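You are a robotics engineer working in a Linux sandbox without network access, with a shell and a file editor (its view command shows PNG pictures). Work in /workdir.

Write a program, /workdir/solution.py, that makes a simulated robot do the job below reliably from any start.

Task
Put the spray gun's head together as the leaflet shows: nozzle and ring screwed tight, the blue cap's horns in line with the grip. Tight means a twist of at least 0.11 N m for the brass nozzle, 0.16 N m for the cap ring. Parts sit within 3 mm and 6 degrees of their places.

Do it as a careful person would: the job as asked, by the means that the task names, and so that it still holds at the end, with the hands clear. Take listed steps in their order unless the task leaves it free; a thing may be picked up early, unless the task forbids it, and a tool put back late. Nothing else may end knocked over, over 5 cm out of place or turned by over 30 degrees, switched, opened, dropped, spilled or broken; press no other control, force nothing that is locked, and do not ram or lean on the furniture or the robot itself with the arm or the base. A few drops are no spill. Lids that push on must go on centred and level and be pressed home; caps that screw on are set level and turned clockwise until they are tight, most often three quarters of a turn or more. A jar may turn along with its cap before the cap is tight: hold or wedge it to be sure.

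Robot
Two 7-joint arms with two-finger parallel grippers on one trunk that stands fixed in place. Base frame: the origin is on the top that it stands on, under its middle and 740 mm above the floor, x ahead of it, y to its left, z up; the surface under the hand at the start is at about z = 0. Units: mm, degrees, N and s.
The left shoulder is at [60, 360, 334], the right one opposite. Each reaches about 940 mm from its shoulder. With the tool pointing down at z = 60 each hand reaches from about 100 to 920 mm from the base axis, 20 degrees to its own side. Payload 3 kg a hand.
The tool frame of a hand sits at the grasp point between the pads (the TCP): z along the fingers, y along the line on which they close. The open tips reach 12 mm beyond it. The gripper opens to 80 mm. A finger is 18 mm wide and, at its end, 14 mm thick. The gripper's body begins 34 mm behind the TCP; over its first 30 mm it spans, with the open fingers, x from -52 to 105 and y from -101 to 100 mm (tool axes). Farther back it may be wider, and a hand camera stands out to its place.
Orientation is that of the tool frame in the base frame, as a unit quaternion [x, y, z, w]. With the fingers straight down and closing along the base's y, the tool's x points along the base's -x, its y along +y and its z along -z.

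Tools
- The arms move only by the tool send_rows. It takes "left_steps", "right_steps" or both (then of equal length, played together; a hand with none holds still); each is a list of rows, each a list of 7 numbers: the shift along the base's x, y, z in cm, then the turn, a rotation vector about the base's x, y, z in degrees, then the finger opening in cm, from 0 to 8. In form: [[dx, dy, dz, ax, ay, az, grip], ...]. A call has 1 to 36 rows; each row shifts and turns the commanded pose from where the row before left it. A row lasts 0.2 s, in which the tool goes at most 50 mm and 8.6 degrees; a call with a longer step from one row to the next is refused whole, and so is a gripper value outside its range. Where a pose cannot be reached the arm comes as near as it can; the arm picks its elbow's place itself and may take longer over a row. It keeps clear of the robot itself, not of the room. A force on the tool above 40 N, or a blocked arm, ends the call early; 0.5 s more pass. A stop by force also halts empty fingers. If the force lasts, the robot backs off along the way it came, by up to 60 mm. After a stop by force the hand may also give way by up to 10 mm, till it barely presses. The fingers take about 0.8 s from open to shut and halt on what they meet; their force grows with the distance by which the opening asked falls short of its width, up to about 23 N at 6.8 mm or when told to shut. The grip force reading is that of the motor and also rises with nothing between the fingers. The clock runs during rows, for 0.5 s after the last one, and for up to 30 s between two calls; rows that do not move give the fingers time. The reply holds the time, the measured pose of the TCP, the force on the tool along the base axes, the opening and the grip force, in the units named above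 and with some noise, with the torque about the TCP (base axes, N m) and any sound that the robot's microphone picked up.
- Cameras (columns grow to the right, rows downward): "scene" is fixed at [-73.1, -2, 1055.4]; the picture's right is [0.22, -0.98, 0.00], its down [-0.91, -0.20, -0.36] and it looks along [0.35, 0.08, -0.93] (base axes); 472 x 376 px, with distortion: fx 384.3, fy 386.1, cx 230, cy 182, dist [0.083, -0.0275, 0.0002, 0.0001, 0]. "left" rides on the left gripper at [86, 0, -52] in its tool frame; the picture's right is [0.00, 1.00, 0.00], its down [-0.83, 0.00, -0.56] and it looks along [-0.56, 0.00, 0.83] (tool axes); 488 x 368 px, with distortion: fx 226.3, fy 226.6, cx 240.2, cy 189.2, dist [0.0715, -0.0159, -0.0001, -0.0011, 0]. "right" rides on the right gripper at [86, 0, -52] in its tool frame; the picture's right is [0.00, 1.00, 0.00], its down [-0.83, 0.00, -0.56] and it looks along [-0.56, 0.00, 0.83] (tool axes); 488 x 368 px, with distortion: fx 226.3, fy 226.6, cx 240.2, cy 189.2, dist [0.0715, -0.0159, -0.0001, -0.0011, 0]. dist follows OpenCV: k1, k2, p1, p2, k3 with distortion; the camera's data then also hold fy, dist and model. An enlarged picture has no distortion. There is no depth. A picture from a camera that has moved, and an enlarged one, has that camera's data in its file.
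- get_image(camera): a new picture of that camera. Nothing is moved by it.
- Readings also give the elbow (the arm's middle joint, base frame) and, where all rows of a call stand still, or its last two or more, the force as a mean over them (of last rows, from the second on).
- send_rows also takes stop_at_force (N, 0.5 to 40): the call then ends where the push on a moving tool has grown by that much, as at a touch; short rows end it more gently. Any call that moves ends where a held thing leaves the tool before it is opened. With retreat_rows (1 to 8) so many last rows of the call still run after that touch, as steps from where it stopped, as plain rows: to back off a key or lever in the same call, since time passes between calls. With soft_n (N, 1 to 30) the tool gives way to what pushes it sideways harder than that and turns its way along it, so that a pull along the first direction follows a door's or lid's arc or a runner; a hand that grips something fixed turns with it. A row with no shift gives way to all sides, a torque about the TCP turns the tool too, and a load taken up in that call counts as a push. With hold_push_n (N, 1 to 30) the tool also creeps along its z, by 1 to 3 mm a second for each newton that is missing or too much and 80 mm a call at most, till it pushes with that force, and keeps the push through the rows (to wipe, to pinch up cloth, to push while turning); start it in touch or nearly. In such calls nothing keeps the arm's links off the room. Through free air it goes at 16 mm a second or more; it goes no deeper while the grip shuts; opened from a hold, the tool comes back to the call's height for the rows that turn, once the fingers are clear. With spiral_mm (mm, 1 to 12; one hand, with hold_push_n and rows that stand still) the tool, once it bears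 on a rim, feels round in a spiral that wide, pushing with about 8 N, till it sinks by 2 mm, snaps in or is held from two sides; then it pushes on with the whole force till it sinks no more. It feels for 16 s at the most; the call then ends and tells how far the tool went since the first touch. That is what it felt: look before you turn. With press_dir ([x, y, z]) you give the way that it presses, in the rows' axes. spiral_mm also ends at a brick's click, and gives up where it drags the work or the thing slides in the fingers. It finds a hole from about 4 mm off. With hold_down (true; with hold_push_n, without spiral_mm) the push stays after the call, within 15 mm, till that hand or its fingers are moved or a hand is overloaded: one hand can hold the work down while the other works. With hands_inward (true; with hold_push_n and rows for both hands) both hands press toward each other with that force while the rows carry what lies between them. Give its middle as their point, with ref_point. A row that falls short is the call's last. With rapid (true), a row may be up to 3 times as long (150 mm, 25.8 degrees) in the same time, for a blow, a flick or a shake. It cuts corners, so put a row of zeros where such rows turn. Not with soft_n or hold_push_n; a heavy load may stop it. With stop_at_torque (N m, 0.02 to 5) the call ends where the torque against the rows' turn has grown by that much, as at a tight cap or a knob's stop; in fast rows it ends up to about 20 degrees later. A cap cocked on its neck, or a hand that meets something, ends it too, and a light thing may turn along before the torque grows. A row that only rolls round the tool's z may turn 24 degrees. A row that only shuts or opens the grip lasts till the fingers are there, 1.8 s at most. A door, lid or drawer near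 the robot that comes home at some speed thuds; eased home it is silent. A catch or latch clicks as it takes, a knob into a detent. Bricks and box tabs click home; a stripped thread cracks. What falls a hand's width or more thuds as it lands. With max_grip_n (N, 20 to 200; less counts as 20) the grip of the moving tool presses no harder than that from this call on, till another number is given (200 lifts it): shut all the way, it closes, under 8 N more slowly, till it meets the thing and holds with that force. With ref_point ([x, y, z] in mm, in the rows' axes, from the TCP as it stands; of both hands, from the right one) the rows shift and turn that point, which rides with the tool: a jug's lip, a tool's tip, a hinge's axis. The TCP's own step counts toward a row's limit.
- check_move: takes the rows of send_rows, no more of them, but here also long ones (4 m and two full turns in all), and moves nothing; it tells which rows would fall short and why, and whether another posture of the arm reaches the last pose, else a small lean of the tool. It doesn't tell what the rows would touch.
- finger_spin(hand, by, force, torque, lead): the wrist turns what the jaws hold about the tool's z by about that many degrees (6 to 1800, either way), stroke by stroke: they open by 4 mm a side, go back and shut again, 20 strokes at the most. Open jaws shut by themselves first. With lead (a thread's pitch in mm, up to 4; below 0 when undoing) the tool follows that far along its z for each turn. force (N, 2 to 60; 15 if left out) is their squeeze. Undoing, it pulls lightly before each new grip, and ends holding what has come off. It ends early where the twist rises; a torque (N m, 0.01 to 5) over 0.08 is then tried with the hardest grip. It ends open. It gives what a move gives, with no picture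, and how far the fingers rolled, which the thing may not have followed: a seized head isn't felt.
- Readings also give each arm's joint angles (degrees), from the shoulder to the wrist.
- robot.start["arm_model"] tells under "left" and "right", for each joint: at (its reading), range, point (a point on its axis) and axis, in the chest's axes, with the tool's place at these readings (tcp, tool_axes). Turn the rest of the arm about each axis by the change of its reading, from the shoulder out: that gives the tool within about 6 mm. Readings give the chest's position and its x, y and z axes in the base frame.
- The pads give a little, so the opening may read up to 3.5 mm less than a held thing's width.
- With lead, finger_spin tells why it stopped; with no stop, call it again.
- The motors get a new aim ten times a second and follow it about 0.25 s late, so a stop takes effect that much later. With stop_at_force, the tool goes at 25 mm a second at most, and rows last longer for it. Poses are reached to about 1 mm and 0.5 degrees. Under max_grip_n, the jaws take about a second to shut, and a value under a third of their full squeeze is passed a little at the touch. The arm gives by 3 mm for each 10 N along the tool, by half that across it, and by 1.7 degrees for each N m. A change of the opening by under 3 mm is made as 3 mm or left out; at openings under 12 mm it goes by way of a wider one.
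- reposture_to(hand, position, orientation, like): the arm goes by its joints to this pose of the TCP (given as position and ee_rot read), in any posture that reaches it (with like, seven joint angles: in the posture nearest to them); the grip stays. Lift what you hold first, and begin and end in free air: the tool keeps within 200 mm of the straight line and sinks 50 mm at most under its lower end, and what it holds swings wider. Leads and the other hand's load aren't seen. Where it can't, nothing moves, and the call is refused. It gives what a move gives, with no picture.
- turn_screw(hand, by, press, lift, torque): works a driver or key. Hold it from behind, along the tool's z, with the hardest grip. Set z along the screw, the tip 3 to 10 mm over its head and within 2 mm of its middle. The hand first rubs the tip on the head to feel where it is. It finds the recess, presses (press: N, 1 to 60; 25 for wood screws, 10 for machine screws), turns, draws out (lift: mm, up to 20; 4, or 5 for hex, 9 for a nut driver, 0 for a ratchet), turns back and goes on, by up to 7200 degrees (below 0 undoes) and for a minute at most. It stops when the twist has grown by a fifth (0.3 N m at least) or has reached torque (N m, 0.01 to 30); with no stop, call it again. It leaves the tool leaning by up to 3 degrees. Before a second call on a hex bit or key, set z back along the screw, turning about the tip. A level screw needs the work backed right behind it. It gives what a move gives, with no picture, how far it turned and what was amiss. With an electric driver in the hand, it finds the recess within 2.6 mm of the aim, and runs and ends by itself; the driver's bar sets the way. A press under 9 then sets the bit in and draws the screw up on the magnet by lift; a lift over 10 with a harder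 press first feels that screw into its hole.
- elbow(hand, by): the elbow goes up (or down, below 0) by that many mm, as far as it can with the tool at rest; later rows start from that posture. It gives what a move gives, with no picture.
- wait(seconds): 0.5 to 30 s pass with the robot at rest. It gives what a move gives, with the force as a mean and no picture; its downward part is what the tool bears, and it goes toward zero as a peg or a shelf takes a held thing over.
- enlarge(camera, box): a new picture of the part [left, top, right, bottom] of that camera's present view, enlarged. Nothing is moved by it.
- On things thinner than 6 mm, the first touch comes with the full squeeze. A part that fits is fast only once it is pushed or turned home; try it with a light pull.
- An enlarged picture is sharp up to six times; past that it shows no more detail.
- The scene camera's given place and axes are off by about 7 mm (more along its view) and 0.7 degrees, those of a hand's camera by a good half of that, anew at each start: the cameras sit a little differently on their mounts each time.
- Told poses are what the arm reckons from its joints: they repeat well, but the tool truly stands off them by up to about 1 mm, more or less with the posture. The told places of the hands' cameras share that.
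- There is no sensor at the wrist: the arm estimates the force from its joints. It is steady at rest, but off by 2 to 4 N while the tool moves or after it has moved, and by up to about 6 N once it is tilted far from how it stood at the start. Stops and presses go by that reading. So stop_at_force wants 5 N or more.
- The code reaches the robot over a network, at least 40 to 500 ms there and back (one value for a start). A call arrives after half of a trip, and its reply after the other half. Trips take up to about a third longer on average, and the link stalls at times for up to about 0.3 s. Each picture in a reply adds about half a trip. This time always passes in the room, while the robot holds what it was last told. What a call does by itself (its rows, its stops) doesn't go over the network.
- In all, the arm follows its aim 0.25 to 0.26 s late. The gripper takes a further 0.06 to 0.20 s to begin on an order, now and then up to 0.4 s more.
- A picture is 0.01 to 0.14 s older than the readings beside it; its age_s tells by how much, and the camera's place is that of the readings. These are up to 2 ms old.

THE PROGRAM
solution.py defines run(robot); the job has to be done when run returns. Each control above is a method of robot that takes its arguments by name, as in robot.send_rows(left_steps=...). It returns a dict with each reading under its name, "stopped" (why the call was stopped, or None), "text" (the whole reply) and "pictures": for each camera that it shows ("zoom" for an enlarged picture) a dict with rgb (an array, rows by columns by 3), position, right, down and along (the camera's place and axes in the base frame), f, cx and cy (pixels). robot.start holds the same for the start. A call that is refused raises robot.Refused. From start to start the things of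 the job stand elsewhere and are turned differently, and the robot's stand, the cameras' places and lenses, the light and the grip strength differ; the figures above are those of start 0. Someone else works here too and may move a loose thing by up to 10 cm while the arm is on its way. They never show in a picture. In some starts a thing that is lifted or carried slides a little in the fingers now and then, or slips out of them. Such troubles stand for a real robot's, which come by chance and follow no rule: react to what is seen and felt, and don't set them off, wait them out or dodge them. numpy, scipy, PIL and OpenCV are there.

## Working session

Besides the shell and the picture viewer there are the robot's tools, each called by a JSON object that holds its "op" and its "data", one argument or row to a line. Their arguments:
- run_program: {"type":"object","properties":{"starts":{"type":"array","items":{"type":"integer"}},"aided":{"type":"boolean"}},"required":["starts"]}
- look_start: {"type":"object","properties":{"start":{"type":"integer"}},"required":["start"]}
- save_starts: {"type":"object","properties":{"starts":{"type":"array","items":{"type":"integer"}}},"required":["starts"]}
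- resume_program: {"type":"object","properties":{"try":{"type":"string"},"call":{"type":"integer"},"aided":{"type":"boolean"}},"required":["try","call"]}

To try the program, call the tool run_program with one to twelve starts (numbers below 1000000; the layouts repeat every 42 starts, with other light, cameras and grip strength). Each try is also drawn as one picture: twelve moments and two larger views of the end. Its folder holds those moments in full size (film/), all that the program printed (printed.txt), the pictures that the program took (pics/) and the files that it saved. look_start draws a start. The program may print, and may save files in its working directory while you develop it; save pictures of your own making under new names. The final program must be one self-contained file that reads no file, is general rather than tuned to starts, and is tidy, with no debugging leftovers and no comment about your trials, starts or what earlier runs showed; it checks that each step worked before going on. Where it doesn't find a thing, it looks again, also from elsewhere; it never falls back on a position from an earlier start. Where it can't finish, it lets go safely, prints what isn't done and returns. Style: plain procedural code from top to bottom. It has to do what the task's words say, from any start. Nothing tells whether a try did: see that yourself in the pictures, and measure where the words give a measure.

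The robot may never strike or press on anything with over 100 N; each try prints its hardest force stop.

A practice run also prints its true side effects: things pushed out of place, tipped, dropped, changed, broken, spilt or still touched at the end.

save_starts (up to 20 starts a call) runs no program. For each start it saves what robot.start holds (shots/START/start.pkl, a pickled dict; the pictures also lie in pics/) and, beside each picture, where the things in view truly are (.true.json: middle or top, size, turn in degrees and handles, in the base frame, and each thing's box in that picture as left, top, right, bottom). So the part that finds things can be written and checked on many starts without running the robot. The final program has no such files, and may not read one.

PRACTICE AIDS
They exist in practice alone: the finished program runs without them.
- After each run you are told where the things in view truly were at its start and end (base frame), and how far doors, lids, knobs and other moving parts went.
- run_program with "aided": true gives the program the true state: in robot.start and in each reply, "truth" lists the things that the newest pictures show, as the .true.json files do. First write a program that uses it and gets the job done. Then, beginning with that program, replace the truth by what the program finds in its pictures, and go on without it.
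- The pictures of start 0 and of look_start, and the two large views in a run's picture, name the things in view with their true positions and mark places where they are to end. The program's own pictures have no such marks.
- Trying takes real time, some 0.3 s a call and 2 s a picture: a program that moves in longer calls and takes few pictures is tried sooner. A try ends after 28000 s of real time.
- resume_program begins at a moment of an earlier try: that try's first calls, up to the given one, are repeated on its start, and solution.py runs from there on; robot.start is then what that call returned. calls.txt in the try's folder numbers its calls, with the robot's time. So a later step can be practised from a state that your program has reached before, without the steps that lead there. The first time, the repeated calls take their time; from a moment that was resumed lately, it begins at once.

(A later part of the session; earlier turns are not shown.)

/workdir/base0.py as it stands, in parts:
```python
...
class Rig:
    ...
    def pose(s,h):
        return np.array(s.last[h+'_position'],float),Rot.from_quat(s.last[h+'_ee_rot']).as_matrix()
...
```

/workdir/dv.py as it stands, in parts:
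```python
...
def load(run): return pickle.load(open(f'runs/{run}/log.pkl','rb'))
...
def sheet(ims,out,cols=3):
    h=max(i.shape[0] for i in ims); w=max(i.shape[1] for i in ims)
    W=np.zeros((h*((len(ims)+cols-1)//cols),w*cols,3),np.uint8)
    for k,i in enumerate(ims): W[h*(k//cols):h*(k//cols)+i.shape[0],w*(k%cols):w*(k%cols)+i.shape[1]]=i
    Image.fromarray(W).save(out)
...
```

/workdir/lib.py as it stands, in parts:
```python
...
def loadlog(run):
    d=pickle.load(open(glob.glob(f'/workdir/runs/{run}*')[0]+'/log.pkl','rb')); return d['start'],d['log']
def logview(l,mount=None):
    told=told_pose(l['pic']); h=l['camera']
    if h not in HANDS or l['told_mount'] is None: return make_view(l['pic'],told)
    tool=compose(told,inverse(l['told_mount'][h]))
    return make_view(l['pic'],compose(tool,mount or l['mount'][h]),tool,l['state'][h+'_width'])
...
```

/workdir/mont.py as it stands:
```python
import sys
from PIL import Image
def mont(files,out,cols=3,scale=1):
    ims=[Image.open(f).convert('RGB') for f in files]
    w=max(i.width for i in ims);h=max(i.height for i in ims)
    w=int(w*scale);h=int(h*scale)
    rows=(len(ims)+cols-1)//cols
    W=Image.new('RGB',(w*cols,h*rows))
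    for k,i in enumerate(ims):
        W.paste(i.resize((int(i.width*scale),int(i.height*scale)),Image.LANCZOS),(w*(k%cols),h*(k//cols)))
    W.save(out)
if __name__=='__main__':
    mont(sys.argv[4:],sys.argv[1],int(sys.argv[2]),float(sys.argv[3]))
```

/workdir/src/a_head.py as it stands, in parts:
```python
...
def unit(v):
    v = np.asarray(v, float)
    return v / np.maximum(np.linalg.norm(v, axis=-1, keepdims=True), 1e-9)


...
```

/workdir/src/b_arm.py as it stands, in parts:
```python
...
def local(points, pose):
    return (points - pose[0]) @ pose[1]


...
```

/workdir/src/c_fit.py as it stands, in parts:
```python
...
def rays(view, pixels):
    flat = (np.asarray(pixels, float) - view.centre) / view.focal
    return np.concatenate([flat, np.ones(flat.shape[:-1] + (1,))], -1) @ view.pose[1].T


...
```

{"op": "run_program", "data": {
  "starts": [0,1,2,3,4,5,6,7,8,9,10,11],
  "aided": true
}}

```text
start 0: the program ran to its end; ended at 7 s after 11 calls; force stops 0; side effects: none; picture: runs/018_start0/film.png
truly, at the start (base frame, mm): nozzle seal middle [126.0, 202.0, 5.0], turned 111.0 degrees; air baffle middle [347.0, 354.0, 14.0], turned -132.0 degrees; air cap middle [349.0, -98.0, 27.0], turned -94.0 degrees; brass nozzle middle [257.0, -148.0, 18.0], turned -125.0 degrees; cap ring middle [121.0, -20.0, 11.0], turned 41.0 degrees; spray gun leaflet middle [537.0, 7.0, 133.0], turned -94.0 degrees
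truly, at the end (base frame, mm): nozzle seal middle [126.0, 202.0, 5.0], turned 111.0 degrees; air baffle middle [347.0, 354.0, 14.0], turned -132.0 degrees; air cap middle [349.0, -98.0, 27.0], turned -94.0 degrees; brass nozzle middle [257.0, -148.0, 18.0], turned -125.0 degrees; cap ring middle [121.0, -20.0, 11.0], turned 41.0 degrees; spray gun leaflet middle [537.0, 7.0, 133.0], turned -94.0 degrees
  [1] 1.6 wait r {'seconds': 1} p[571.6, -121.7, 385.6] F[-0.1, 0.0, 0.0] T[0.01, -0.02, 0.01] w80.2/0.1 q[20, 1, 5, 109, 0, 70, 25]  
  [8] 4.6 send_r l  p[447.4, 313.9, 427.2] F[-0.1, 0.0, 0.0] T[0.0, -0.01, 0.0] w0.0/18.4 q[6, -31, 0, 135, 0, 76, 7]  
  [10] 6.5 send_r r  p[571.6, -121.7, 385.5] F[-0.1, -0.1, -0.1] T[0.01, -0.01, -0.01] w0.0/16.5 q[20, 1, 5, 109, 0, 70, 25]  
calls 11 pics 8 real 7 cpu 0

start 1: the program ran to its end; ended at 9 s after 11 calls; force stops 0; side effects: none; picture: runs/018_start1/film.png
truly, at the start (base frame, mm): nozzle seal middle [162.0, 167.0, 5.0], turned -140.0 degrees; air baffle middle [227.0, 272.0, 14.0], turned -13.0 degrees; air cap middle [360.0, -210.0, 27.0], turned 84.0 degrees; brass nozzle middle [204.0, -85.0, 10.0], turned 95.0 degrees; cap ring middle [394.0, -293.0, 16.0], turned -145.0 degrees; spray gun leaflet middle [588.0, -115.0, 133.0], turned -91.0 degrees; spray gun middle [310.0, 13.0, 93.0], turned -90.0 degrees
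truly, at the end (base frame, mm): nozzle seal middle [162.0, 167.0, 5.0], turned -140.0 degrees; air baffle middle [227.0, 272.0, 14.0], turned -13.0 degrees; air cap middle [360.0, -210.0, 27.0], turned 84.0 degrees; brass nozzle middle [204.0, -85.0, 10.0], turned 95.0 degrees; cap ring middle [394.0, -293.0, 16.0], turned -145.0 degrees; spray gun leaflet middle [588.0, -115.0, 133.0], turned -91.0 degrees; spray gun middle [310.0, 13.0, 93.0], turned -90.0 degrees
  [1] 1.7 wait r {'seconds': 1} p[552.8, -246.1, 433.2] F[0.1, -0.1, 0.1] T[0.02, 0.01, 0.01] w80.1/0.1 q[7, -10, 6, 115, 1, 75, 12]  
  [8] 6.3 send_r l  p[551.0, 155.4, 394.2] F[-0.1, 0.0, -0.1] T[-0.01, -0.01, -0.01] w0.0/19.5 q[18, -5, 5, 115, 0, 70, 22]  
  [10] 8.4 send_r r  p[552.8, -246.1, 433.2] F[0.1, 0.0, 0.0] T[-0.01, 0.01, 0.0] w0.0/19.6 q[7, -10, 6, 115, 1, 75, 12]  
calls 11 pics 8 real 9 cpu 0

start 2: the program ran to its end; ended at 7 s after 11 calls; force stops 0; side effects: none; picture: runs/018_start2/film.png
truly, at the start (base frame, mm): air baffle middle [276.0, 334.0, 12.0], turned -31.0 degrees; air cap middle [150.0, -254.0, 18.0], turned -1.0 degrees; brass nozzle middle [316.0, -118.0, 18.0], turned 134.0 degrees; cap ring middle [348.0, -259.0, 11.0], turned 174.0 degrees; spray gun leaflet middle [537.0, 93.0, 133.0], turned -93.0 degrees
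truly, at the end (base frame, mm): air baffle middle [276.0, 334.0, 12.0], turned -31.0 degrees; air cap middle [150.0, -254.0, 18.0], turned -1.0 degrees; brass nozzle middle [316.0, -118.0, 18.0], turned 134.0 degrees; cap ring middle [348.0, -259.0, 11.0], turned 174.0 degrees; spray gun leaflet middle [537.0, 93.0, 133.0], turned -93.0 degrees
  [1] 1.6 wait r {'seconds': 1} p[571.8, -277.8, 432.7] F[-0.2, -0.2, 0.4] T[0.02, -0.01, 0.01] w80.0/0.0 q[4, -8, 5, 113, 1, 75, 9]  ['head pan, tilt: [-5.1, 68.8]']
  [8] 4.6 send_r l  p[608.4, 291.3, 400.2] F[0.0, 0.1, 0.0] T[0.0, 0.0, 0.02] w0.0/17.6 q[3, -2, 4, 110, 0, 71, 7]  ['head pan, tilt: [-5.1, 68.8]']
  [10] 6.4 send_r r  p[571.8, -277.8, 432.6] F[-0.2, -0.2, 0.4] T[0.02, -0.01, 0.01] w0.0/17.5 q[4, -8, 5, 113, 1, 75, 9]  ['head pan, tilt: [-5.1, 68.8]']
calls 11 pics 8 real 7 cpu 0

start 3: the program ran to its end; ended at 9 s after 11 calls; force stops 0; side effects: none; picture: runs/018_start3/film.png
truly, at the start (base frame, mm): air baffle middle [340.0, 246.0, 14.0], turned -116.0 degrees; air cap middle [152.0, -29.0, 23.0], turned 26.0 degrees; brass nozzle middle [240.0, -252.0, 9.0], turned 55.0 degrees; cap ring middle [292.0, -244.0, 16.0], turned 93.0 degrees; spray gun leaflet middle [529.0, 87.0, 133.0], turned -87.0 degrees; spray gun middle [260.0, 63.0, 93.0], turned -90.0 degrees; spray gun work board middle [280.0, 50.0, 5.0], turned -90.0 degrees
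truly, at the end (base frame, mm): air baffle middle [340.0, 246.0, 14.0], turned -116.0 degrees; air cap middle [152.0, -29.0, 23.0], turned 26.0 degrees; brass nozzle middle [240.0, -252.0, 9.0], turned 55.0 degrees; cap ring middle [292.0, -244.0, 16.0], turned 93.0 degrees; spray gun leaflet middle [529.0, 87.0, 133.0], turned -87.0 degrees; spray gun middle [260.0, 63.0, 93.0], turned -90.0 degrees; spray gun work board middle [280.0, 50.0, 5.0], turned -90.0 degrees
  [1] 1.7 wait r {'seconds': 1} p[553.2, -223.2, 427.1] F[-0.1, 0.0, 0.0] T[0.0, 0.0, -0.02] w80.1/0.1 q[10, -9, 5, 115, 1, 74, 15]  ['head pan, tilt: [4.3, 67.8]']
  [8] 6.3 send_r l  p[475.7, 195.5, 376.9] F[0.1, 0.0, 0.0] T[-0.01, 0.01, 0.01] w0.0/28.7 q[10, -20, 10, 132, 4, 67, 18]  ['head pan, tilt: [4.3, 67.8]']
  [10] 8.6 send_r r  p[553.2, -223.1, 427.0] F[0.0, 0.0, -0.1] T[-0.02, -0.02, 0.0] w0.0/26.8 q[10, -9, 5, 115, 1, 74, 15]  ['head pan, tilt: [4.3, 67.8]']
calls 11 pics 8 real 10 cpu 0

start 4: the program ran to its end; ended at 6 s after 11 calls; force stops 0; side effects: none; picture: runs/018_start4/film.png
truly, at the start (base frame, mm): nozzle seal middle [202.0, 281.0, 5.0], turned -33.0 degrees; air baffle middle [212.0, 57.0, 13.0], turned -158.0 degrees; air cap middle [306.0, -129.0, 27.0], turned 154.0 degrees; brass nozzle middle [187.0, -138.0, 9.0], turned -133.0 degrees; cap ring middle [404.0, 43.0, 20.0], turned 152.0 degrees; spray gun leaflet middle [569.0, 40.0, 133.0], turned -93.0 degrees; spray gun middle [310.0, 113.0, 93.0], turned -90.0 degrees
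truly, at the end (base frame, mm): nozzle seal middle [202.0, 281.0, 5.0], turned -33.0 degrees; air baffle middle [212.0, 57.0, 13.0], turned -158.0 degrees; air cap middle [306.0, -129.0, 27.0], turned 154.0 degrees; brass nozzle middle [187.0, -138.0, 9.0], turned -133.0 degrees; cap ring middle [404.0, 43.0, 20.0], turned 152.0 degrees; spray gun leaflet middle [569.0, 40.0, 133.0], turned -93.0 degrees; spray gun middle [310.0, 113.0, 93.0], turned -90.0 degrees
  [1] 1.6 wait r {'seconds': 1} p[520.6, -112.9, 353.0] F[0.1, 0.1, -0.2] T[0.01, 0.02, 0.0] w80.0/0.1 q[22, -5, 6, 122, 1, 64, 28]  
  [8] 3.9 send_r l  p[526.1, 348.8, 367.7] F[0.0, -0.3, 0.1] T[0.02, 0.04, 0.0] w0.0/26.9 q[2, -16, 0, 130, 0, 65, 2]  
  [10] 5.4 send_r r  p[520.6, -112.9, 352.9] F[0.1, 0.0, -0.1] T[0.01, 0.01, -0.01] w0.0/25.4 q[22, -5, 6, 122, 1, 64, 28]  
calls 11 pics 8 real 7 cpu 0

start 5: the program ran to its end; ended at 10 s after 11 calls; force stops 0; side effects: none; picture: runs/018_start5/film.png
truly, at the start (base frame, mm): nozzle seal middle [253.0, 224.0, 14.0], turned 139.0 degrees; air baffle middle [371.0, 278.0, 14.0], turned 126.0 degrees; air cap middle [196.0, 25.0, 18.0], turned 30.0 degrees; brass nozzle middle [413.0, -215.0, 18.0], turned -18.0 degrees; cap ring middle [225.0, -171.0, 20.0], turned -48.0 degrees; spray gun leaflet middle [598.0, 20.0, 133.0], turned -94.0 degrees
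truly, at the end (base frame, mm): nozzle seal middle [253.0, 224.0, 14.0], turned 139.0 degrees; air baffle middle [371.0, 278.0, 14.0], turned 126.0 degrees; air cap middle [196.0, 25.0, 18.0], turned 30.0 degrees; brass nozzle middle [413.0, -215.0, 18.0], turned -18.0 degrees; cap ring middle [225.0, -171.0, 20.0], turned -48.0 degrees; spray gun leaflet middle [598.0, 20.0, 133.0], turned -94.0 degrees
  [1] 1.7 wait r {'seconds': 1} p[533.5, -167.5, 417.1] F[-0.2, 0.0, -0.2] T[0.01, -0.01, -0.01] w80.0/0.1 q[17, -9, 5, 116, 1, 73, 22]  
  [8] 6.6 send_r l  p[561.8, 257.5, 436.1] F[-0.1, -0.1, -0.3] T[0.01, 0.0, 0.0] w0.0/18.3 q[5, -9, 6, 114, 1, 76, 11]  
  [10] 9.0 send_r r  p[533.4, -167.5, 416.9] F[-0.1, -0.3, -0.3] T[0.04, -0.01, -0.01] w0.0/18.5 q[17, -9, 5, 116, 1, 73, 22]  
calls 11 pics 8 real 9 cpu 1

start 6: the program ran to its end; ended at 6 s after 11 calls; force stops 0; side effects: none; picture: runs/018_start6/film.png
truly, at the start (base frame, mm): nozzle seal middle [130.0, 151.0, 14.0], turned 45.0 degrees; air baffle middle [232.0, 285.0, 12.0], turned -129.0 degrees; air cap middle [362.0, 75.0, 22.0], turned -17.0 degrees; brass nozzle middle [321.0, -102.0, 18.0], turned -16.0 degrees; cap ring middle [209.0, -188.0, 20.0], turned 121.0 degrees; spray gun leaflet middle [502.0, 2.0, 133.0], turned -89.0 degrees
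truly, at the end (base frame, mm): nozzle seal middle [130.0, 151.0, 14.0], turned 45.0 degrees; air baffle middle [232.0, 285.0, 12.0], turned -129.0 degrees; air cap middle [362.0, 75.0, 22.0], turned -17.0 degrees; brass nozzle middle [321.0, -102.0, 18.0], turned -16.0 degrees; cap ring middle [209.0, -188.0, 20.0], turned 121.0 degrees; spray gun leaflet middle [502.0, 2.0, 133.0], turned -89.0 degrees
  [1] 1.6 wait r {'seconds': 1} p[589.4, -185.6, 411.3] F[-0.1, 0.0, 0.0] T[0.0, -0.01, 0.0] w79.9/0.0 q[13, -1, 5, 108, 0, 73, 18]  
  [8] 4.2 send_r l  p[525.5, 306.3, 399.7] F[0.0, -0.3, -0.2] T[0.03, -0.01, 0.01] w0.0/18.3 q[1, -16, 5, 126, 2, 70, 5]  
  [10] 6.0 send_r r  p[589.4, -185.6, 411.2] F[0.1, -0.2, 0.0] T[0.02, 0.0, 0.0] w0.0/16.6 q[13, -1, 5, 108, 0, 73, 18]  
calls 11 pics 8 real 7 cpu 0

start 7: the program ran to its end; ended at 5 s after 11 calls; force stops 0; side effects: none; picture: runs/018_start7/film.png
truly, at the start (base frame, mm): nozzle seal middle [252.0, 217.0, 14.0], turned -79.0 degrees; air baffle middle [289.0, 297.0, 5.0], turned -144.0 degrees; air cap middle [303.0, -318.0, 14.0], turned 170.0 degrees; brass nozzle middle [231.0, -99.0, 18.0], turned 4.0 degrees; cap ring middle [456.0, 76.0, 17.0], turned 37.0 degrees; spray gun leaflet middle [613.0, -56.0, 133.0], turned -93.0 degrees; spray gun middle [310.0, 13.0, 93.0], turned -90.0 degrees; spray gun work board middle [330.0, 0.0, 5.0], turned -90.0 degrees
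truly, at the end (base frame, mm): nozzle seal middle [252.0, 217.0, 14.0], turned -79.0 degrees; air baffle middle [289.0, 297.0, 5.0], turned -144.0 degrees; air cap middle [303.0, -318.0, 14.0], turned 170.0 degrees; brass nozzle middle [231.0, -99.0, 18.0], turned 4.0 degrees; cap ring middle [456.0, 76.0, 17.0], turned 37.0 degrees; spray gun leaflet middle [613.0, -56.0, 133.0], turned -93.0 degrees; spray gun middle [310.0, 13.0, 93.0], turned -90.0 degrees; spray gun work board middle [330.0, 0.0, 5.0], turned -90.0 degrees
  [1] 1.6 wait r {'seconds': 1} p[553.4, -133.6, 352.0] F[0.0, 0.1, 0.1] T[0.0, 0.0, 0.0] w80.0/0.0 q[20, -2, 4, 118, 0, 64, 24]  
  [8] 3.6 send_r l  p[482.8, 253.9, 436.1] F[0.1, -0.2, -0.2] T[0.01, 0.0, 0.01] w0.0/31.0 q[8, -22, 5, 127, 2, 76, 12]  
  [10] 5.0 send_r r  p[553.4, -133.6, 351.8] F[-0.1, 0.1, 0.1] T[-0.02, -0.01, -0.01] w0.0/32.0 q[20, -2, 4, 118, 0, 64, 24]  
calls 11 pics 8 real 8 cpu 0

start 8: the program ran to its end; ended at 7 s after 11 calls; force stops 0; side effects: none; picture: runs/018_start8/film.png
truly, at the start (base frame, mm): nozzle seal middle [162.0, 140.0, 5.0], turned -144.0 degrees; air baffle middle [427.0, 127.0, 14.0], turned -72.0 degrees; air cap middle [216.0, -222.0, 27.0], turned 98.0 degrees; brass nozzle middle [314.0, -178.0, 18.0], turned -45.0 degrees; cap ring middle [398.0, -253.0, 20.0], turned -43.0 degrees; spray gun leaflet middle [567.0, 51.0, 133.0], turned -88.0 degrees
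truly, at the end (base frame, mm): nozzle seal middle [162.0, 140.0, 5.0], turned -144.0 degrees; air baffle middle [427.0, 127.0, 14.0], turned -72.0 degrees; air cap middle [216.0, -222.0, 27.0], turned 98.0 degrees; brass nozzle middle [314.0, -178.0, 18.0], turned -45.0 degrees; cap ring middle [398.0, -253.0, 20.0], turned -43.0 degrees; spray gun leaflet middle [567.0, 51.0, 133.0], turned -88.0 degrees
  [1] 1.7 wait r {'seconds': 1} p[523.0, -348.2, 439.5] F[0.0, 0.0, 0.0] T[0.01, 0.0, 0.0] w79.9/0.0 q[3, -18, -1, 122, 0, 76, 2]  
  [8] 4.9 send_r l  p[564.6, 128.6, 438.2] F[0.0, 0.0, 0.0] T[0.0, 0.0, 0.0] w0.0/28.6 q[19, -2, 5, 105, 0, 77, 24]  
  [10] 6.6 send_r r  p[522.9, -348.2, 439.4] F[0.0, 0.0, 0.0] T[0.0, 0.0, 0.0] w0.0/28.4 q[3, -18, -1, 122, 0, 76, 2]  
calls 11 pics 8 real 8 cpu 0

start 9: the program ran to its end; ended at 8 s after 11 calls; force stops 0; side effects: none; picture: runs/018_start9/film.png
truly, at the start (base frame, mm): nozzle seal middle [235.0, 168.0, 14.0], turned -86.0 degrees; air baffle middle [420.0, 254.0, 14.0], turned -97.0 degrees; air cap middle [316.0, -308.0, 18.0], turned -142.0 degrees; brass nozzle middle [268.0, -224.0, 18.0], turned 14.0 degrees; cap ring middle [404.0, -90.0, 20.0], turned -151.0 degrees; spray gun leaflet middle [576.0, -69.0, 133.0], turned -92.0 degrees; spray gun middle [310.0, 13.0, 93.0], turned -90.0 degrees
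truly, at the end (base frame, mm): nozzle seal middle [235.0, 168.0, 14.0], turned -86.0 degrees; air baffle middle [420.0, 254.0, 14.0], turned -97.0 degrees; air cap middle [316.0, -308.0, 18.0], turned -142.0 degrees; brass nozzle middle [268.0, -224.0, 18.0], turned 14.0 degrees; cap ring middle [404.0, -90.0, 20.0], turned -151.0 degrees; spray gun leaflet middle [576.0, -69.0, 133.0], turned -92.0 degrees; spray gun middle [310.0, 13.0, 93.0], turned -90.0 degrees
  [1] 1.6 wait r {'seconds': 1} p[554.5, -246.0, 359.7] F[0.0, 0.1, 0.0] T[-0.01, 0.0, 0.0] w80.0/0.0 q[7, -8, 6, 124, 1, 64, 12]  
  [8] 5.3 send_r l  p[542.7, 220.7, 372.5] F[-0.8, 0.7, 0.3] T[-0.02, -0.13, 0.0] w0.0/22.8 q[10, -9, 6, 123, 1, 66, 15]  
  [10] 7.5 send_r r  p[554.5, -246.0, 359.7] F[0.0, 0.0, 0.0] T[0.0, -0.01, -0.01] w0.0/21.4 q[7, -8, 6, 124, 1, 64, 12]  
calls 11 pics 8 real 7 cpu 1

start 10: the program ran to its end; ended at 8 s after 11 calls; force stops 0; side effects: none; picture: runs/018_start10/film.png
truly, at the start (base frame, mm): nozzle seal middle [155.0, 150.0, 5.0], turned 9.0 degrees; air baffle middle [420.0, 25.0, 14.0], turned -42.0 degrees; air cap middle [196.0, -56.0, 22.0], turned -37.0 degrees; brass nozzle middle [309.0, -186.0, 18.0], turned -77.0 degrees; cap ring middle [303.0, -259.0, 20.0], turned 99.0 degrees; spray gun leaflet middle [604.0, -65.0, 133.0], turned -90.0 degrees; spray gun middle [310.0, 13.0, 93.0], turned -90.0 degrees; spray gun work board middle [330.0, 0.0, 5.0], turned -90.0 degrees
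truly, at the end (base frame, mm): nozzle seal middle [155.0, 150.0, 5.0], turned 9.0 degrees; air baffle middle [420.0, 25.0, 14.0], turned -42.0 degrees; air cap middle [196.0, -56.0, 22.0], turned -37.0 degrees; brass nozzle middle [309.0, -186.0, 18.0], turned -77.0 degrees; cap ring middle [303.0, -259.0, 20.0], turned 99.0 degrees; spray gun leaflet middle [604.0, -65.0, 133.0], turned -90.0 degrees; spray gun middle [310.0, 13.0, 93.0], turned -90.0 degrees; spray gun work board middle [330.0, 0.0, 5.0], turned -90.0 degrees
  [1] 1.6 wait r {'seconds': 1} p[579.7, -356.8, 365.8] F[-0.2, 0.0, 0.1] T[-0.01, 0.01, -0.01] w80.0/0.1 q[1, -6, 0, 121, 0, 66, 0]  
  [8] 5.7 send_r l  p[519.6, 130.8, 341.3] F[0.0, 0.1, -0.1] T[-0.01, -0.01, -0.01] w0.0/31.1 q[20, -6, 6, 124, 1, 62, 26]  
  [10] 7.5 send_r r  p[579.8, -356.8, 365.8] F[-0.2, 0.0, 0.0] T[-0.02, 0.0, -0.01] w0.0/27.9 q[1, -6, 0, 121, 0, 66, 0]  
calls 11 pics 8 real 9 cpu 0

start 11: the program ran to its end; ended at 9 s after 11 calls; force stops 0; side effects: none; picture: runs/018_start11/film.png
truly, at the start (base frame, mm): nozzle seal middle [177.0, 175.0, 14.0], turned -100.0 degrees; air baffle middle [217.0, 237.0, 11.0], turned -29.0 degrees; air cap middle [293.0, -215.0, 27.0], turned 88.0 degrees; brass nozzle middle [343.0, -347.0, 9.0], turned 138.0 degrees; cap ring middle [217.0, -303.0, 20.0], turned 95.0 degrees; spray gun leaflet middle [536.0, 3.0, 133.0], turned -96.0 degrees; spray gun middle [260.0, -37.0, 93.0], turned -90.0 degrees
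truly, at the end (base frame, mm): nozzle seal middle [177.0, 175.0, 14.0], turned -100.0 degrees; air baffle middle [217.0, 237.0, 11.0], turned -29.0 degrees; air cap middle [293.0, -215.0, 27.0], turned 88.0 degrees; brass nozzle middle [343.0, -347.0, 9.0], turned 138.0 degrees; cap ring middle [217.0, -303.0, 20.0], turned 95.0 degrees; spray gun leaflet middle [536.0, 3.0, 133.0], turned -96.0 degrees; spray gun middle [260.0, -37.0, 93.0], turned -90.0 degrees
  [1] 1.7 wait r {'seconds': 1} p[476.9, -392.5, 391.6] F[0.0, -0.1, 0.0] T[0.01, 0.0, -0.01] w79.9/0.2 q[-3, -25, -1, 135, 0, 70, -4]  
  [8] 6.5 send_r l  p[483.7, 34.6, 413.3] F[0.1, 0.1, -0.1] T[0.0, 0.03, -0.01] w0.0/16.4 q[28, -5, 9, 112, 1, 73, 37]  
  [10] 8.8 send_r r  p[476.8, -392.5, 391.5] F[0.0, 0.0, 0.0] T[0.0, 0.01, 0.01] w0.0/17.4 q[-3, -25, -1, 135, 0, 70, -4]  
calls 11 pics 8 real 8 cpu 1
```

```bash
cd /workdir; ls -l --time-style=full-iso runs/*/printed.txt | tail -12 | cut -c30-; grep -h 'send_r\|real' runs/0{18,19,2?}*/printed.txt | cut -c1-130
```

```text
 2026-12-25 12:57:31.534749272 +0000 runs/018_start0/printed.txt
 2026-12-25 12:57:12.226748458 +0000 runs/018_start1/printed.txt
 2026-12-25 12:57:10.490748385 +0000 runs/018_start10/printed.txt
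 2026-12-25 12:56:53.198747655 +0000 runs/018_start11/printed.txt
 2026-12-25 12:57:34.378914719 +0000 runs/018_start2/printed.txt
 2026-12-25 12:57:12.418748466 +0000 runs/018_start3/printed.txt
 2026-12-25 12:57:33.494749355 +0000 runs/018_start4/printed.txt
 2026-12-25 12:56:53.578747671 +0000 runs/018_start5/printed.txt
 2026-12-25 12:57:32.862749328 +0000 runs/018_start6/printed.txt
 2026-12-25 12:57:11.042780828 +0000 runs/018_start7/printed.txt
 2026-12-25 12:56:53.054747649 +0000 runs/018_start8/printed.txt
 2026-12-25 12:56:52.190747613 +0000 runs/018_start9/printed.txt
  [8] 4.6 send_r l  p[447.4, 313.9, 427.2] F[-0.1, 0.0, 0.0] T[0.0, -0.01, 0.0] w0.0/18.4 q[6, -31, 0, 135, 0, 76, 7]  
  [10] 6.5 send_r r  p[571.6, -121.7, 385.5] F[-0.1, -0.1, -0.1] T[0.01, -0.01, -0.01] w0.0/16.5 q[20, 1, 5, 109, 0, 70, 25]  
calls 11 pics 8 real 7 cpu 0
  [8] 6.3 send_r l  p[551.0, 155.4, 394.2] F[-0.1, 0.0, -0.1] T[-0.01, -0.01, -0.01] w0.0/19.5 q[18, -5, 5, 115, 0, 70, 22]  
  [10] 8.4 send_r r  p[552.8, -246.1, 433.2] F[0.1, 0.0, 0.0] T[-0.01, 0.01, 0.0] w0.0/19.6 q[7, -10, 6, 115, 1, 75, 12]  
calls 11 pics 8 real 9 cpu 0
  [8] 5.7 send_r l  p[519.6, 130.8, 341.3] F[0.0, 0.1, -0.1] T[-0.01, -0.01, -0.01] w0.0/31.1 q[20, -6, 6, 124, 1, 62, 26]  
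  [10] 7.5 send_r r  p[579.8, -356.8, 365.8] F[-0.2, 0.0, 0.0] T[-0.02, 0.0, -0.01] w0.0/27.9 q[1, -6, 0, 121, 0, 66, 0]  
calls 11 pics 8 real 9 cpu 0
  [8] 6.5 send_r l  p[483.7, 34.6, 413.3] F[0.1, 0.1, -0.1] T[0.0, 0.03, -0.01] w0.0/16.4 q[28, -5, 9, 112, 1, 73, 37]  
  [10] 8.8 send_r r  p[476.8, -392.5, 391.5] F[0.0, 0.0, 0.0] T[0.0, 0.01, 0.01] w0.0/17.4 q[-3, -25, -1, 135, 0, 70, -4]  
calls 11 pics 8 real 8 cpu 1
  [8] 4.6 send_r l  p[608.4, 291.3, 400.2] F[0.0, 0.1, 0.0] T[0.0, 0.0, 0.02] w0.0/17.6 q[3, -2, 4, 110, 0, 71, 7]  ['head pan, ti
  [10] 6.4 send_r r  p[571.8, -277.8, 432.6] F[-0.2, -0.2, 0.4] T[0.02, -0.01, 0.01] w0.0/17.5 q[4, -8, 5, 113, 1, 75, 9]  ['head 
calls 11 pics 8 real 7 cpu 0
  [8] 6.3 send_r l  p[475.7, 195.5, 376.9] F[0.1, 0.0, 0.0] T[-0.01, 0.01, 0.01] w0.0/28.7 q[10, -20, 10, 132, 4, 67, 18]  ['head 
  [10] 8.6 send_r r  p[553.2, -223.1, 427.0] F[0.0, 0.0, -0.1] T[-0.02, -0.02, 0.0] w0.0/26.8 q[10, -9, 5, 115, 1, 74, 15]  ['head
calls 11 pics 8 real 10 cpu 0
  [8] 3.9 send_r l  p[526.1, 348.8, 367.7] F[0.0, -0.3, 0.1] T[0.02, 0.04, 0.0] w0.0/26.9 q[2, -16, 0, 130, 0, 65, 2]  
  [10] 5.4 send_r r  p[520.6, -112.9, 352.9] F[0.1, 0.0, -0.1] T[0.01, 0.01, -0.01] w0.0/25.4 q[22, -5, 6, 122, 1, 64, 28]  
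calls 11 pics 8 real 7 cpu 0
  [8] 6.6 send_r l  p[561.8, 257.5, 436.1] F[-0.1, -0.1, -0.3] T[0.01, 0.0, 0.0] w0.0/18.3 q[5, -9, 6, 114, 1, 76, 11]  
  [10] 9.0 send_r r  p[533.4, -167.5, 416.9] F[-0.1, -0.3, -0.3] T[0.04, -0.01, -0.01] w0.0/18.5 q[17, -9, 5, 116, 1, 73, 22]  
calls 11 pics 8 real 9 cpu 1
  [8] 4.2 send_r l  p[525.5, 306.3, 399.7] F[0.0, -0.3, -0.2] T[0.03, -0.01, 0.01] w0.0/18.3 q[1, -16, 5, 126, 2, 70, 5]  
  [10] 6.0 send_r r  p[589.4, -185.6, 411.2] F[0.1, -0.2, 0.0] T[0.02, 0.0, 0.0] w0.0/16.6 q[13, -1, 5, 108, 0, 73, 18]  
calls 11 pics 8 real 7 cpu 0
  [8] 3.6 send_r l  p[482.8, 253.9, 436.1] F[0.1, -0.2, -0.2] T[0.01, 0.0, 0.01] w0.0/31.0 q[8, -22, 5, 127, 2, 76, 12]  
  [10] 5.0 send_r r  p[553.4, -133.6, 351.8] F[-0.1, 0.1, 0.1] T[-0.02, -0.01, -0.01] w0.0/32.0 q[20, -2, 4, 118, 0, 64, 24]  
calls 11 pics 8 real 8 cpu 0
  [8] 4.9 send_r l  p[564.6, 128.6, 438.2] F[0.0, 0.0, 0.0] T[0.0, 0.0, 0.0] w0.0/28.6 q[19, -2, 5, 105, 0, 77, 24]  
  [10] 6.6 send_r r  p[522.9, -348.2, 439.4] F[0.0, 0.0, 0.0] T[0.0, 0.0, 0.0] w0.0/28.4 q[3, -18, -1, 122, 0, 76, 2]  
calls 11 pics 8 real 8 cpu 0
  [8] 5.3 send_r l  p[542.7, 220.7, 372.5] F[-0.8, 0.7, 0.3] T[-0.02, -0.13, 0.0] w0.0/22.8 q[10, -9, 6, 123, 1, 66, 15]  
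  [10] 7.5 send_r r  p[554.5, -246.0, 359.7] F[0.0, 0.0, 0.0] T[0.0, -0.01, -0.01] w0.0/21.4 q[7, -8, 6, 124, 1, 64, 12]  
calls 11 pics 8 real 7 cpu 1grep: runs/019*/printed.txt: No such file or directory
grep: runs/02?*/printed.txt: No such file or directory
```

```bash
cd /workdir; python3 - <<'EOF'
import pickle,numpy as np
for i in range(46):
    s=pickle.load(open(f'shots/{i}/start.pkl','rb')); p=s['pictures']['scene']
    print(i,np.round(p['position']),np.round(p['along'],2),round(p['f']),s.get('head pan, tilt'),s['chest position'],np.round(s['arm_model']['left']['point'][1]),[k for k in s if not k.startswith(('left','right','chest'))][6:]) if i<46 else 0
EOF
python3 mont.py pics/m.png 4 .8 shots/{1,2,3,4,5,6,7,8}/pics/000_scene.png
```

```text
0 [ -73.   -2. 1055.] [ 0.35  0.08 -0.93] 384 None [0.2, 0.1, 334.0] [ 60. 360.   0.] []
1 [-169. -148. 1389.] [ 0.3   0.09 -0.95] 508 None [0.3, -0.1, 334.0] [ 60. 360.   0.] []
2 [-101.   -5.  880.] [ 0.36 -0.03 -0.93] 228 [-5.1, 68.8] [0.0, -0.1, 334.0] [ 60. 360.   0.] []
3 [-100.    5.  880.] [ 0.38  0.03 -0.93] 233 [4.3, 67.8] [-0.0, 0.0, 334.0] [ 60. 360.   0.] []
4 [  16.  121. 1046.] [ 0.19 -0.06 -0.98] 413 None [-0.2, 0.1, 334.0] [ 60. 360.   0.] []
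5 [  81.   76. 1087.] [ 0.16 -0.02 -0.99] 464 None [0.1, -0.1, 334.1] [ 60. 360.   0.] []
6 [ -86.    6. 1072.] [ 0.4   0.06 -0.91] 404 None [-0.1, 0.0, 333.9] [ 60. 360.   0.] []
7 [  80.   33. 1046.] [ 0.19 -0.01 -0.98] 472 None [0.1, -0.0, 334.1] [ 60. 360.   0.] []
8 [-146.  218. 1367.] [ 0.31 -0.16 -0.94] 508 None [-0.1, 0.1, 334.1] [ 60. 360.   0.] []
9 [ -35.   21. 1010.] [ 0.37 -0.05 -0.93] 371 None [0.1, -0.1, 333.9] [ 60. 360.   0.] []
10 [  -6. -176. 1077.] [ 0.24  0.2  -0.95] 499 None [-0.0, -0.1, 334.1] [ 60. 360.   0.] []
11 [ -65. -106. 1085.] [ 0.32  0.1  -0.94] 451 None [0.2, 0.1, 334.0] [ 60. 360.   0.] []
12 [-98.   4. 882.] [ 0.4   0.03 -0.91] 200 [3.8, 66.1] [0.1, -0.2, 333.9] [ 60. 360.   0.] []
13 [  88.  124. 1072.] [ 0.19 -0.06 -0.98] 459 None [0.2, -0.2, 334.1] [ 60. 360.   0.] []
14 [-88. -13. 892.] [ 0.53 -0.09 -0.84] 180 [-9.9, 57.6] [0.1, 0.2, 334.2] [ 60. 360.   0.] []
15 [   6.   -7. 1061.] [ 0.24  0.01 -0.97] 507 None [0.0, 0.1, 333.8] [ 60. 360.   0.] []
16 [ -62.   20. 1055.] [ 0.29  0.07 -0.96] 383 None [0.2, 0.2, 334.0] [ 60. 360.   0.] []
17 [ -32.   99. 1054.] [ 0.31 -0.14 -0.94] 309 None [0.0, -0.0, 334.1] [ 60. 360.   0.] []
18 [ -74.  -34. 1009.] [ 0.39  0.12 -0.91] 472 None [-0.2, -0.1, 334.0] [ 60. 360.   0.] []
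19 [-227.   78. 1384.] [ 0.33 -0.11 -0.94] 508 None [0.1, -0.1, 334.0] [ 60. 360.   0.] []
20 [ -77.  -36. 1065.] [ 0.29  0.01 -0.96] 505 None [0.1, -0.2, 333.8] [ 60. 360.   0.] []
21 [  22.  -74. 1026.] [ 0.23  0.27 -0.94] 288 None [-0.1, -0.1, 334.0] [ 60. 360.   0.] []
22 [ 1.000e+00 -1.640e+02  1.071e+03] [ 0.29  0.24 -0.93] 402 None [0.2, -0.2, 334.0] [ 60. 360.   0.] []
23 [  39.   10. 1056.] [ 0.21 -0.02 -0.98] 454 None [-0.1, 0.0, 334.1] [ 60. 360.   0.] []
24 [-276.  284. 1189.] [ 0.4  -0.45 -0.8 ] 508 None [-0.1, 0.1, 333.9] [ 60. 360.   0.] []
25 [-88.   6. 891.] [ 0.52  0.04 -0.86] 181 [4.3, 58.8] [0.1, -0.1, 334.0] [ 60. 360.   0.] []
26 [ -90.   42. 1054.] [ 0.4   0.02 -0.92] 452 None [-0.0, 0.2, 334.1] [ 60. 360.   0.] []
27 [-38. 290. 990.] [ 0.36 -0.1  -0.93] 389 None [0.0, 0.2, 333.9] [ 60. 360.   0.] []
28 [  16.  -50. 1034.] [ 0.26  0.08 -0.96] 488 None [-0.0, 0.1, 333.8] [ 60. 360.   0.] []
29 [  20.    5. 1079.] [ 0.11 -0.   -0.99] 402 None [0.0, -0.1, 334.1] [ 60. 360.   0.] []
30 [  72.  -56. 1108.] [ 0.11  0.06 -0.99] 399 None [0.1, 0.2, 334.0] [ 60. 360.   0.] []
31 [  25. -267. 1020.] [ 0.18  0.33 -0.93] 454 None [0.0, -0.1, 334.0] [ 60. 360.   0.] []
32 [-98.   5. 882.] [ 0.4   0.03 -0.91] 233 [4.4, 66.2] [-0.1, -0.1, 334.0] [ 60. 360.   0.] []
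33 [  27.   66. 1017.] [ 0.32  0.07 -0.95] 349 None [0.1, -0.2, 334.0] [ 60. 360.   0.] []
34 [-103.  171. 1337.] [ 0.28 -0.01 -0.96] 508 None [0.2, -0.0, 334.0] [ 60. 360.   0.] []
35 [  15.  -70. 1107.] [ 0.2   0.02 -0.98] 433 None [0.1, 0.0, 334.1] [ 60. 360.   0.] []
36 [ -92. -144.  998.] [ 0.45  0.2  -0.87] 503 None [0.0, 0.1, 333.8] [ 60. 360.   0.] []
37 [  75. -142. 1095.] [ 0.09  0.12 -0.99] 486 None [0.0, -0.0, 334.0] [ 60. 360.   0.] []
38 [ -10.   43. 1104.] [ 0.19  0.05 -0.98] 475 None [0.1, -0.0, 333.9] [ 60. 360.   0.] []
39 [ 93. 627. 573.] [ 0.36 -0.82 -0.44] 508 None [0.0, -0.0, 333.8] [ 60. 360.   0.] []
40 [ -15.   13. 1075.] [ 0.24  0.02 -0.97] 479 None [0.0, 0.0, 334.0] [ 60. 360.   0.] []
41 [ -72. -226. 1083.] [ 0.28  0.34 -0.9 ] 428 None [-0.0, 0.1, 334.0] [ 60. 360.   0.] []
42 [-214.  169. 1385.] [ 0.29 -0.04 -0.96] 508 None [0.1, 0.0, 334.0] [ 60. 360.   0.] []
43 [ -33.  -71. 1059.] [ 0.34  0.14 -0.93] 350 None [0.0, -0.0, 334.1] [ 60. 360.   0.] []
44 [  13.   34. 1079.] [ 0.16 -0.   -0.99] 445 None [-0.1, -0.2, 334.1] [ 60. 360.   0.] []
45 [  15. -193. 1044.] [ 0.19  0.33 -0.92] 404 None [-0.1, 0.1, 334.2] [ 60. 360.   0.] []
```

View /workdir/pics/m.png

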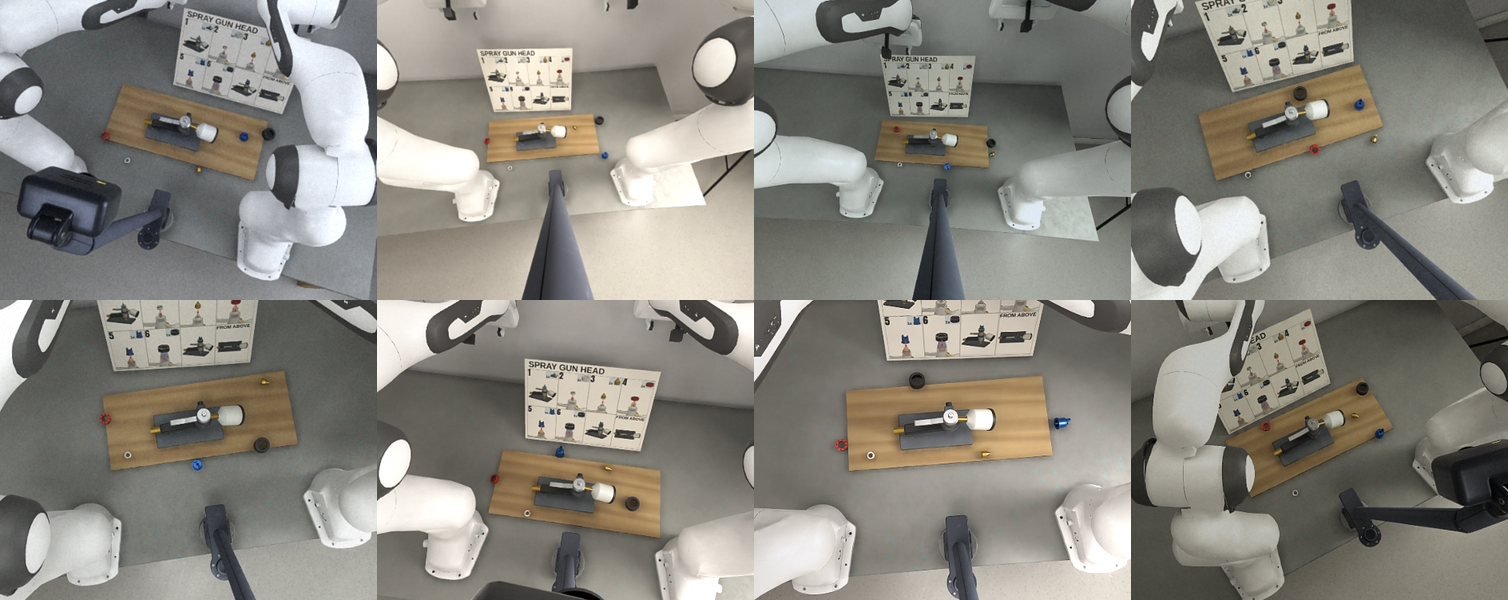

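```bash
cd /workdir; ls runs/018_start0/pics | tr '\n' ' '; python3 mont.py pics/m.png 3 1 $(ls runs/018_start0/pics/*zoom.png | sed -n '3p;4p;6p') $(ls runs/018_start4/pics/*zoom.png | sed -n '1p;2p;5p')
```

```text
000_left.json 000_left.png 000_right.json 000_right.png 000_scene.json 000_scene.png 002_left.json 002_left.png 003_right.json 003_right.png 004_zoom.json 004_zoom.png 005_zoom.json 005_zoom.png 006_zoom.json 006_zoom.png 007_zoom.json 007_zoom.png 009_zoom.json 009_zoom.png 012_zoom.json 012_zoom.png 
```

View /workdir/pics/m.png

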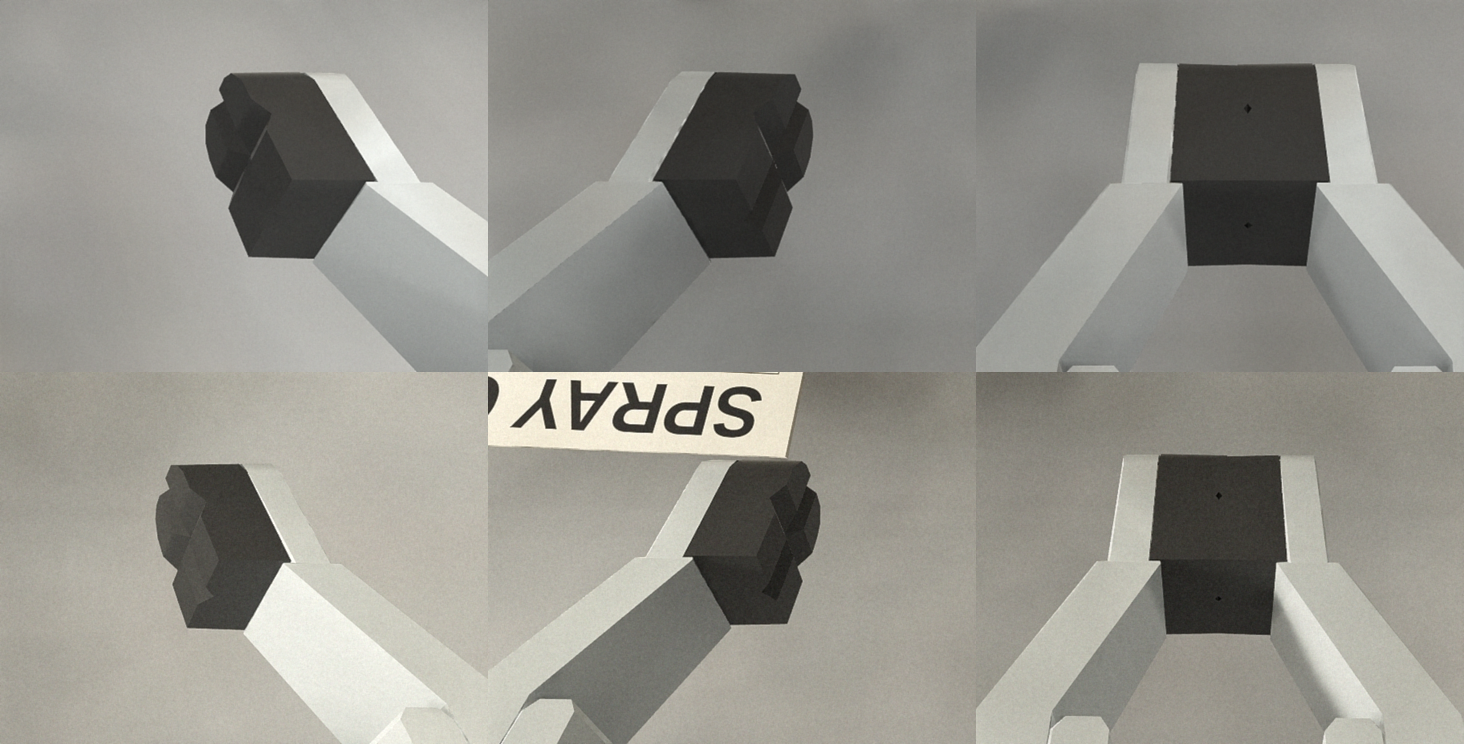

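```bash
cd /workdir; cat > t4.py <<'EOF'
from lib import *
s,L=loadlog('018_start0'); mount=pickle.load(open('mount0.pkl','rb'))
vs=[logview(L[i],mount) for i in (4,5,7)]
def tri(px):
    A=np.zeros((3,3));b=np.zeros(3)
    for v,p,side,half in zip(vs,px,(1,-1,1),(40,40,0)):
        if p is None: continue
        d=unit(rays(v,np.array(p,float))@v.tool[1])*[1,side,1]; o=local(v.pose[0],v.tool)*[1,side,1]-[0,half,0]
        M=np.eye(3)-np.outer(d,d);A+=M;b+=M@o
    return np.linalg.solve(A,b)
print(tri([(291,181),(248,181),(272,181)]))
print(tri([(375,181),(164,181),(353,182)]))
print(tri([(313,258),(223,258),(330,265)]))
print(tri([(249,256),(287,256),(272,265)]))
print(tri([(231,73),(308,74),(272,65)]))
print(tri([(305,73),(228,72),(339,64)]))
print(tri([(229,208),(304,208),None]))
print(local(vs[0].pose[0],vs[0].tool))
sheet([cv2.resize(v.rgb[50:280,x:x+240],None,fx=2.5,fy=2.5,interpolation=cv2.INTER_CUBIC) for v,x in zip(vs,(190,110,150))],'pics/m.png',3)
EOF
python3 t4.py
```

```text
[ 8.01  0.69 -4.75]
[ 9.92  9.01 -5.93]
[-7.1   7.71 -6.05]
[-9.97  1.01 -4.5 ]
[ 5.14  1.05 12.98]
[ 8.92  9.23 10.05]
[ 24.89 -15.11 -17.4 ]
[ 79.04  -1.55 -47.58]
```

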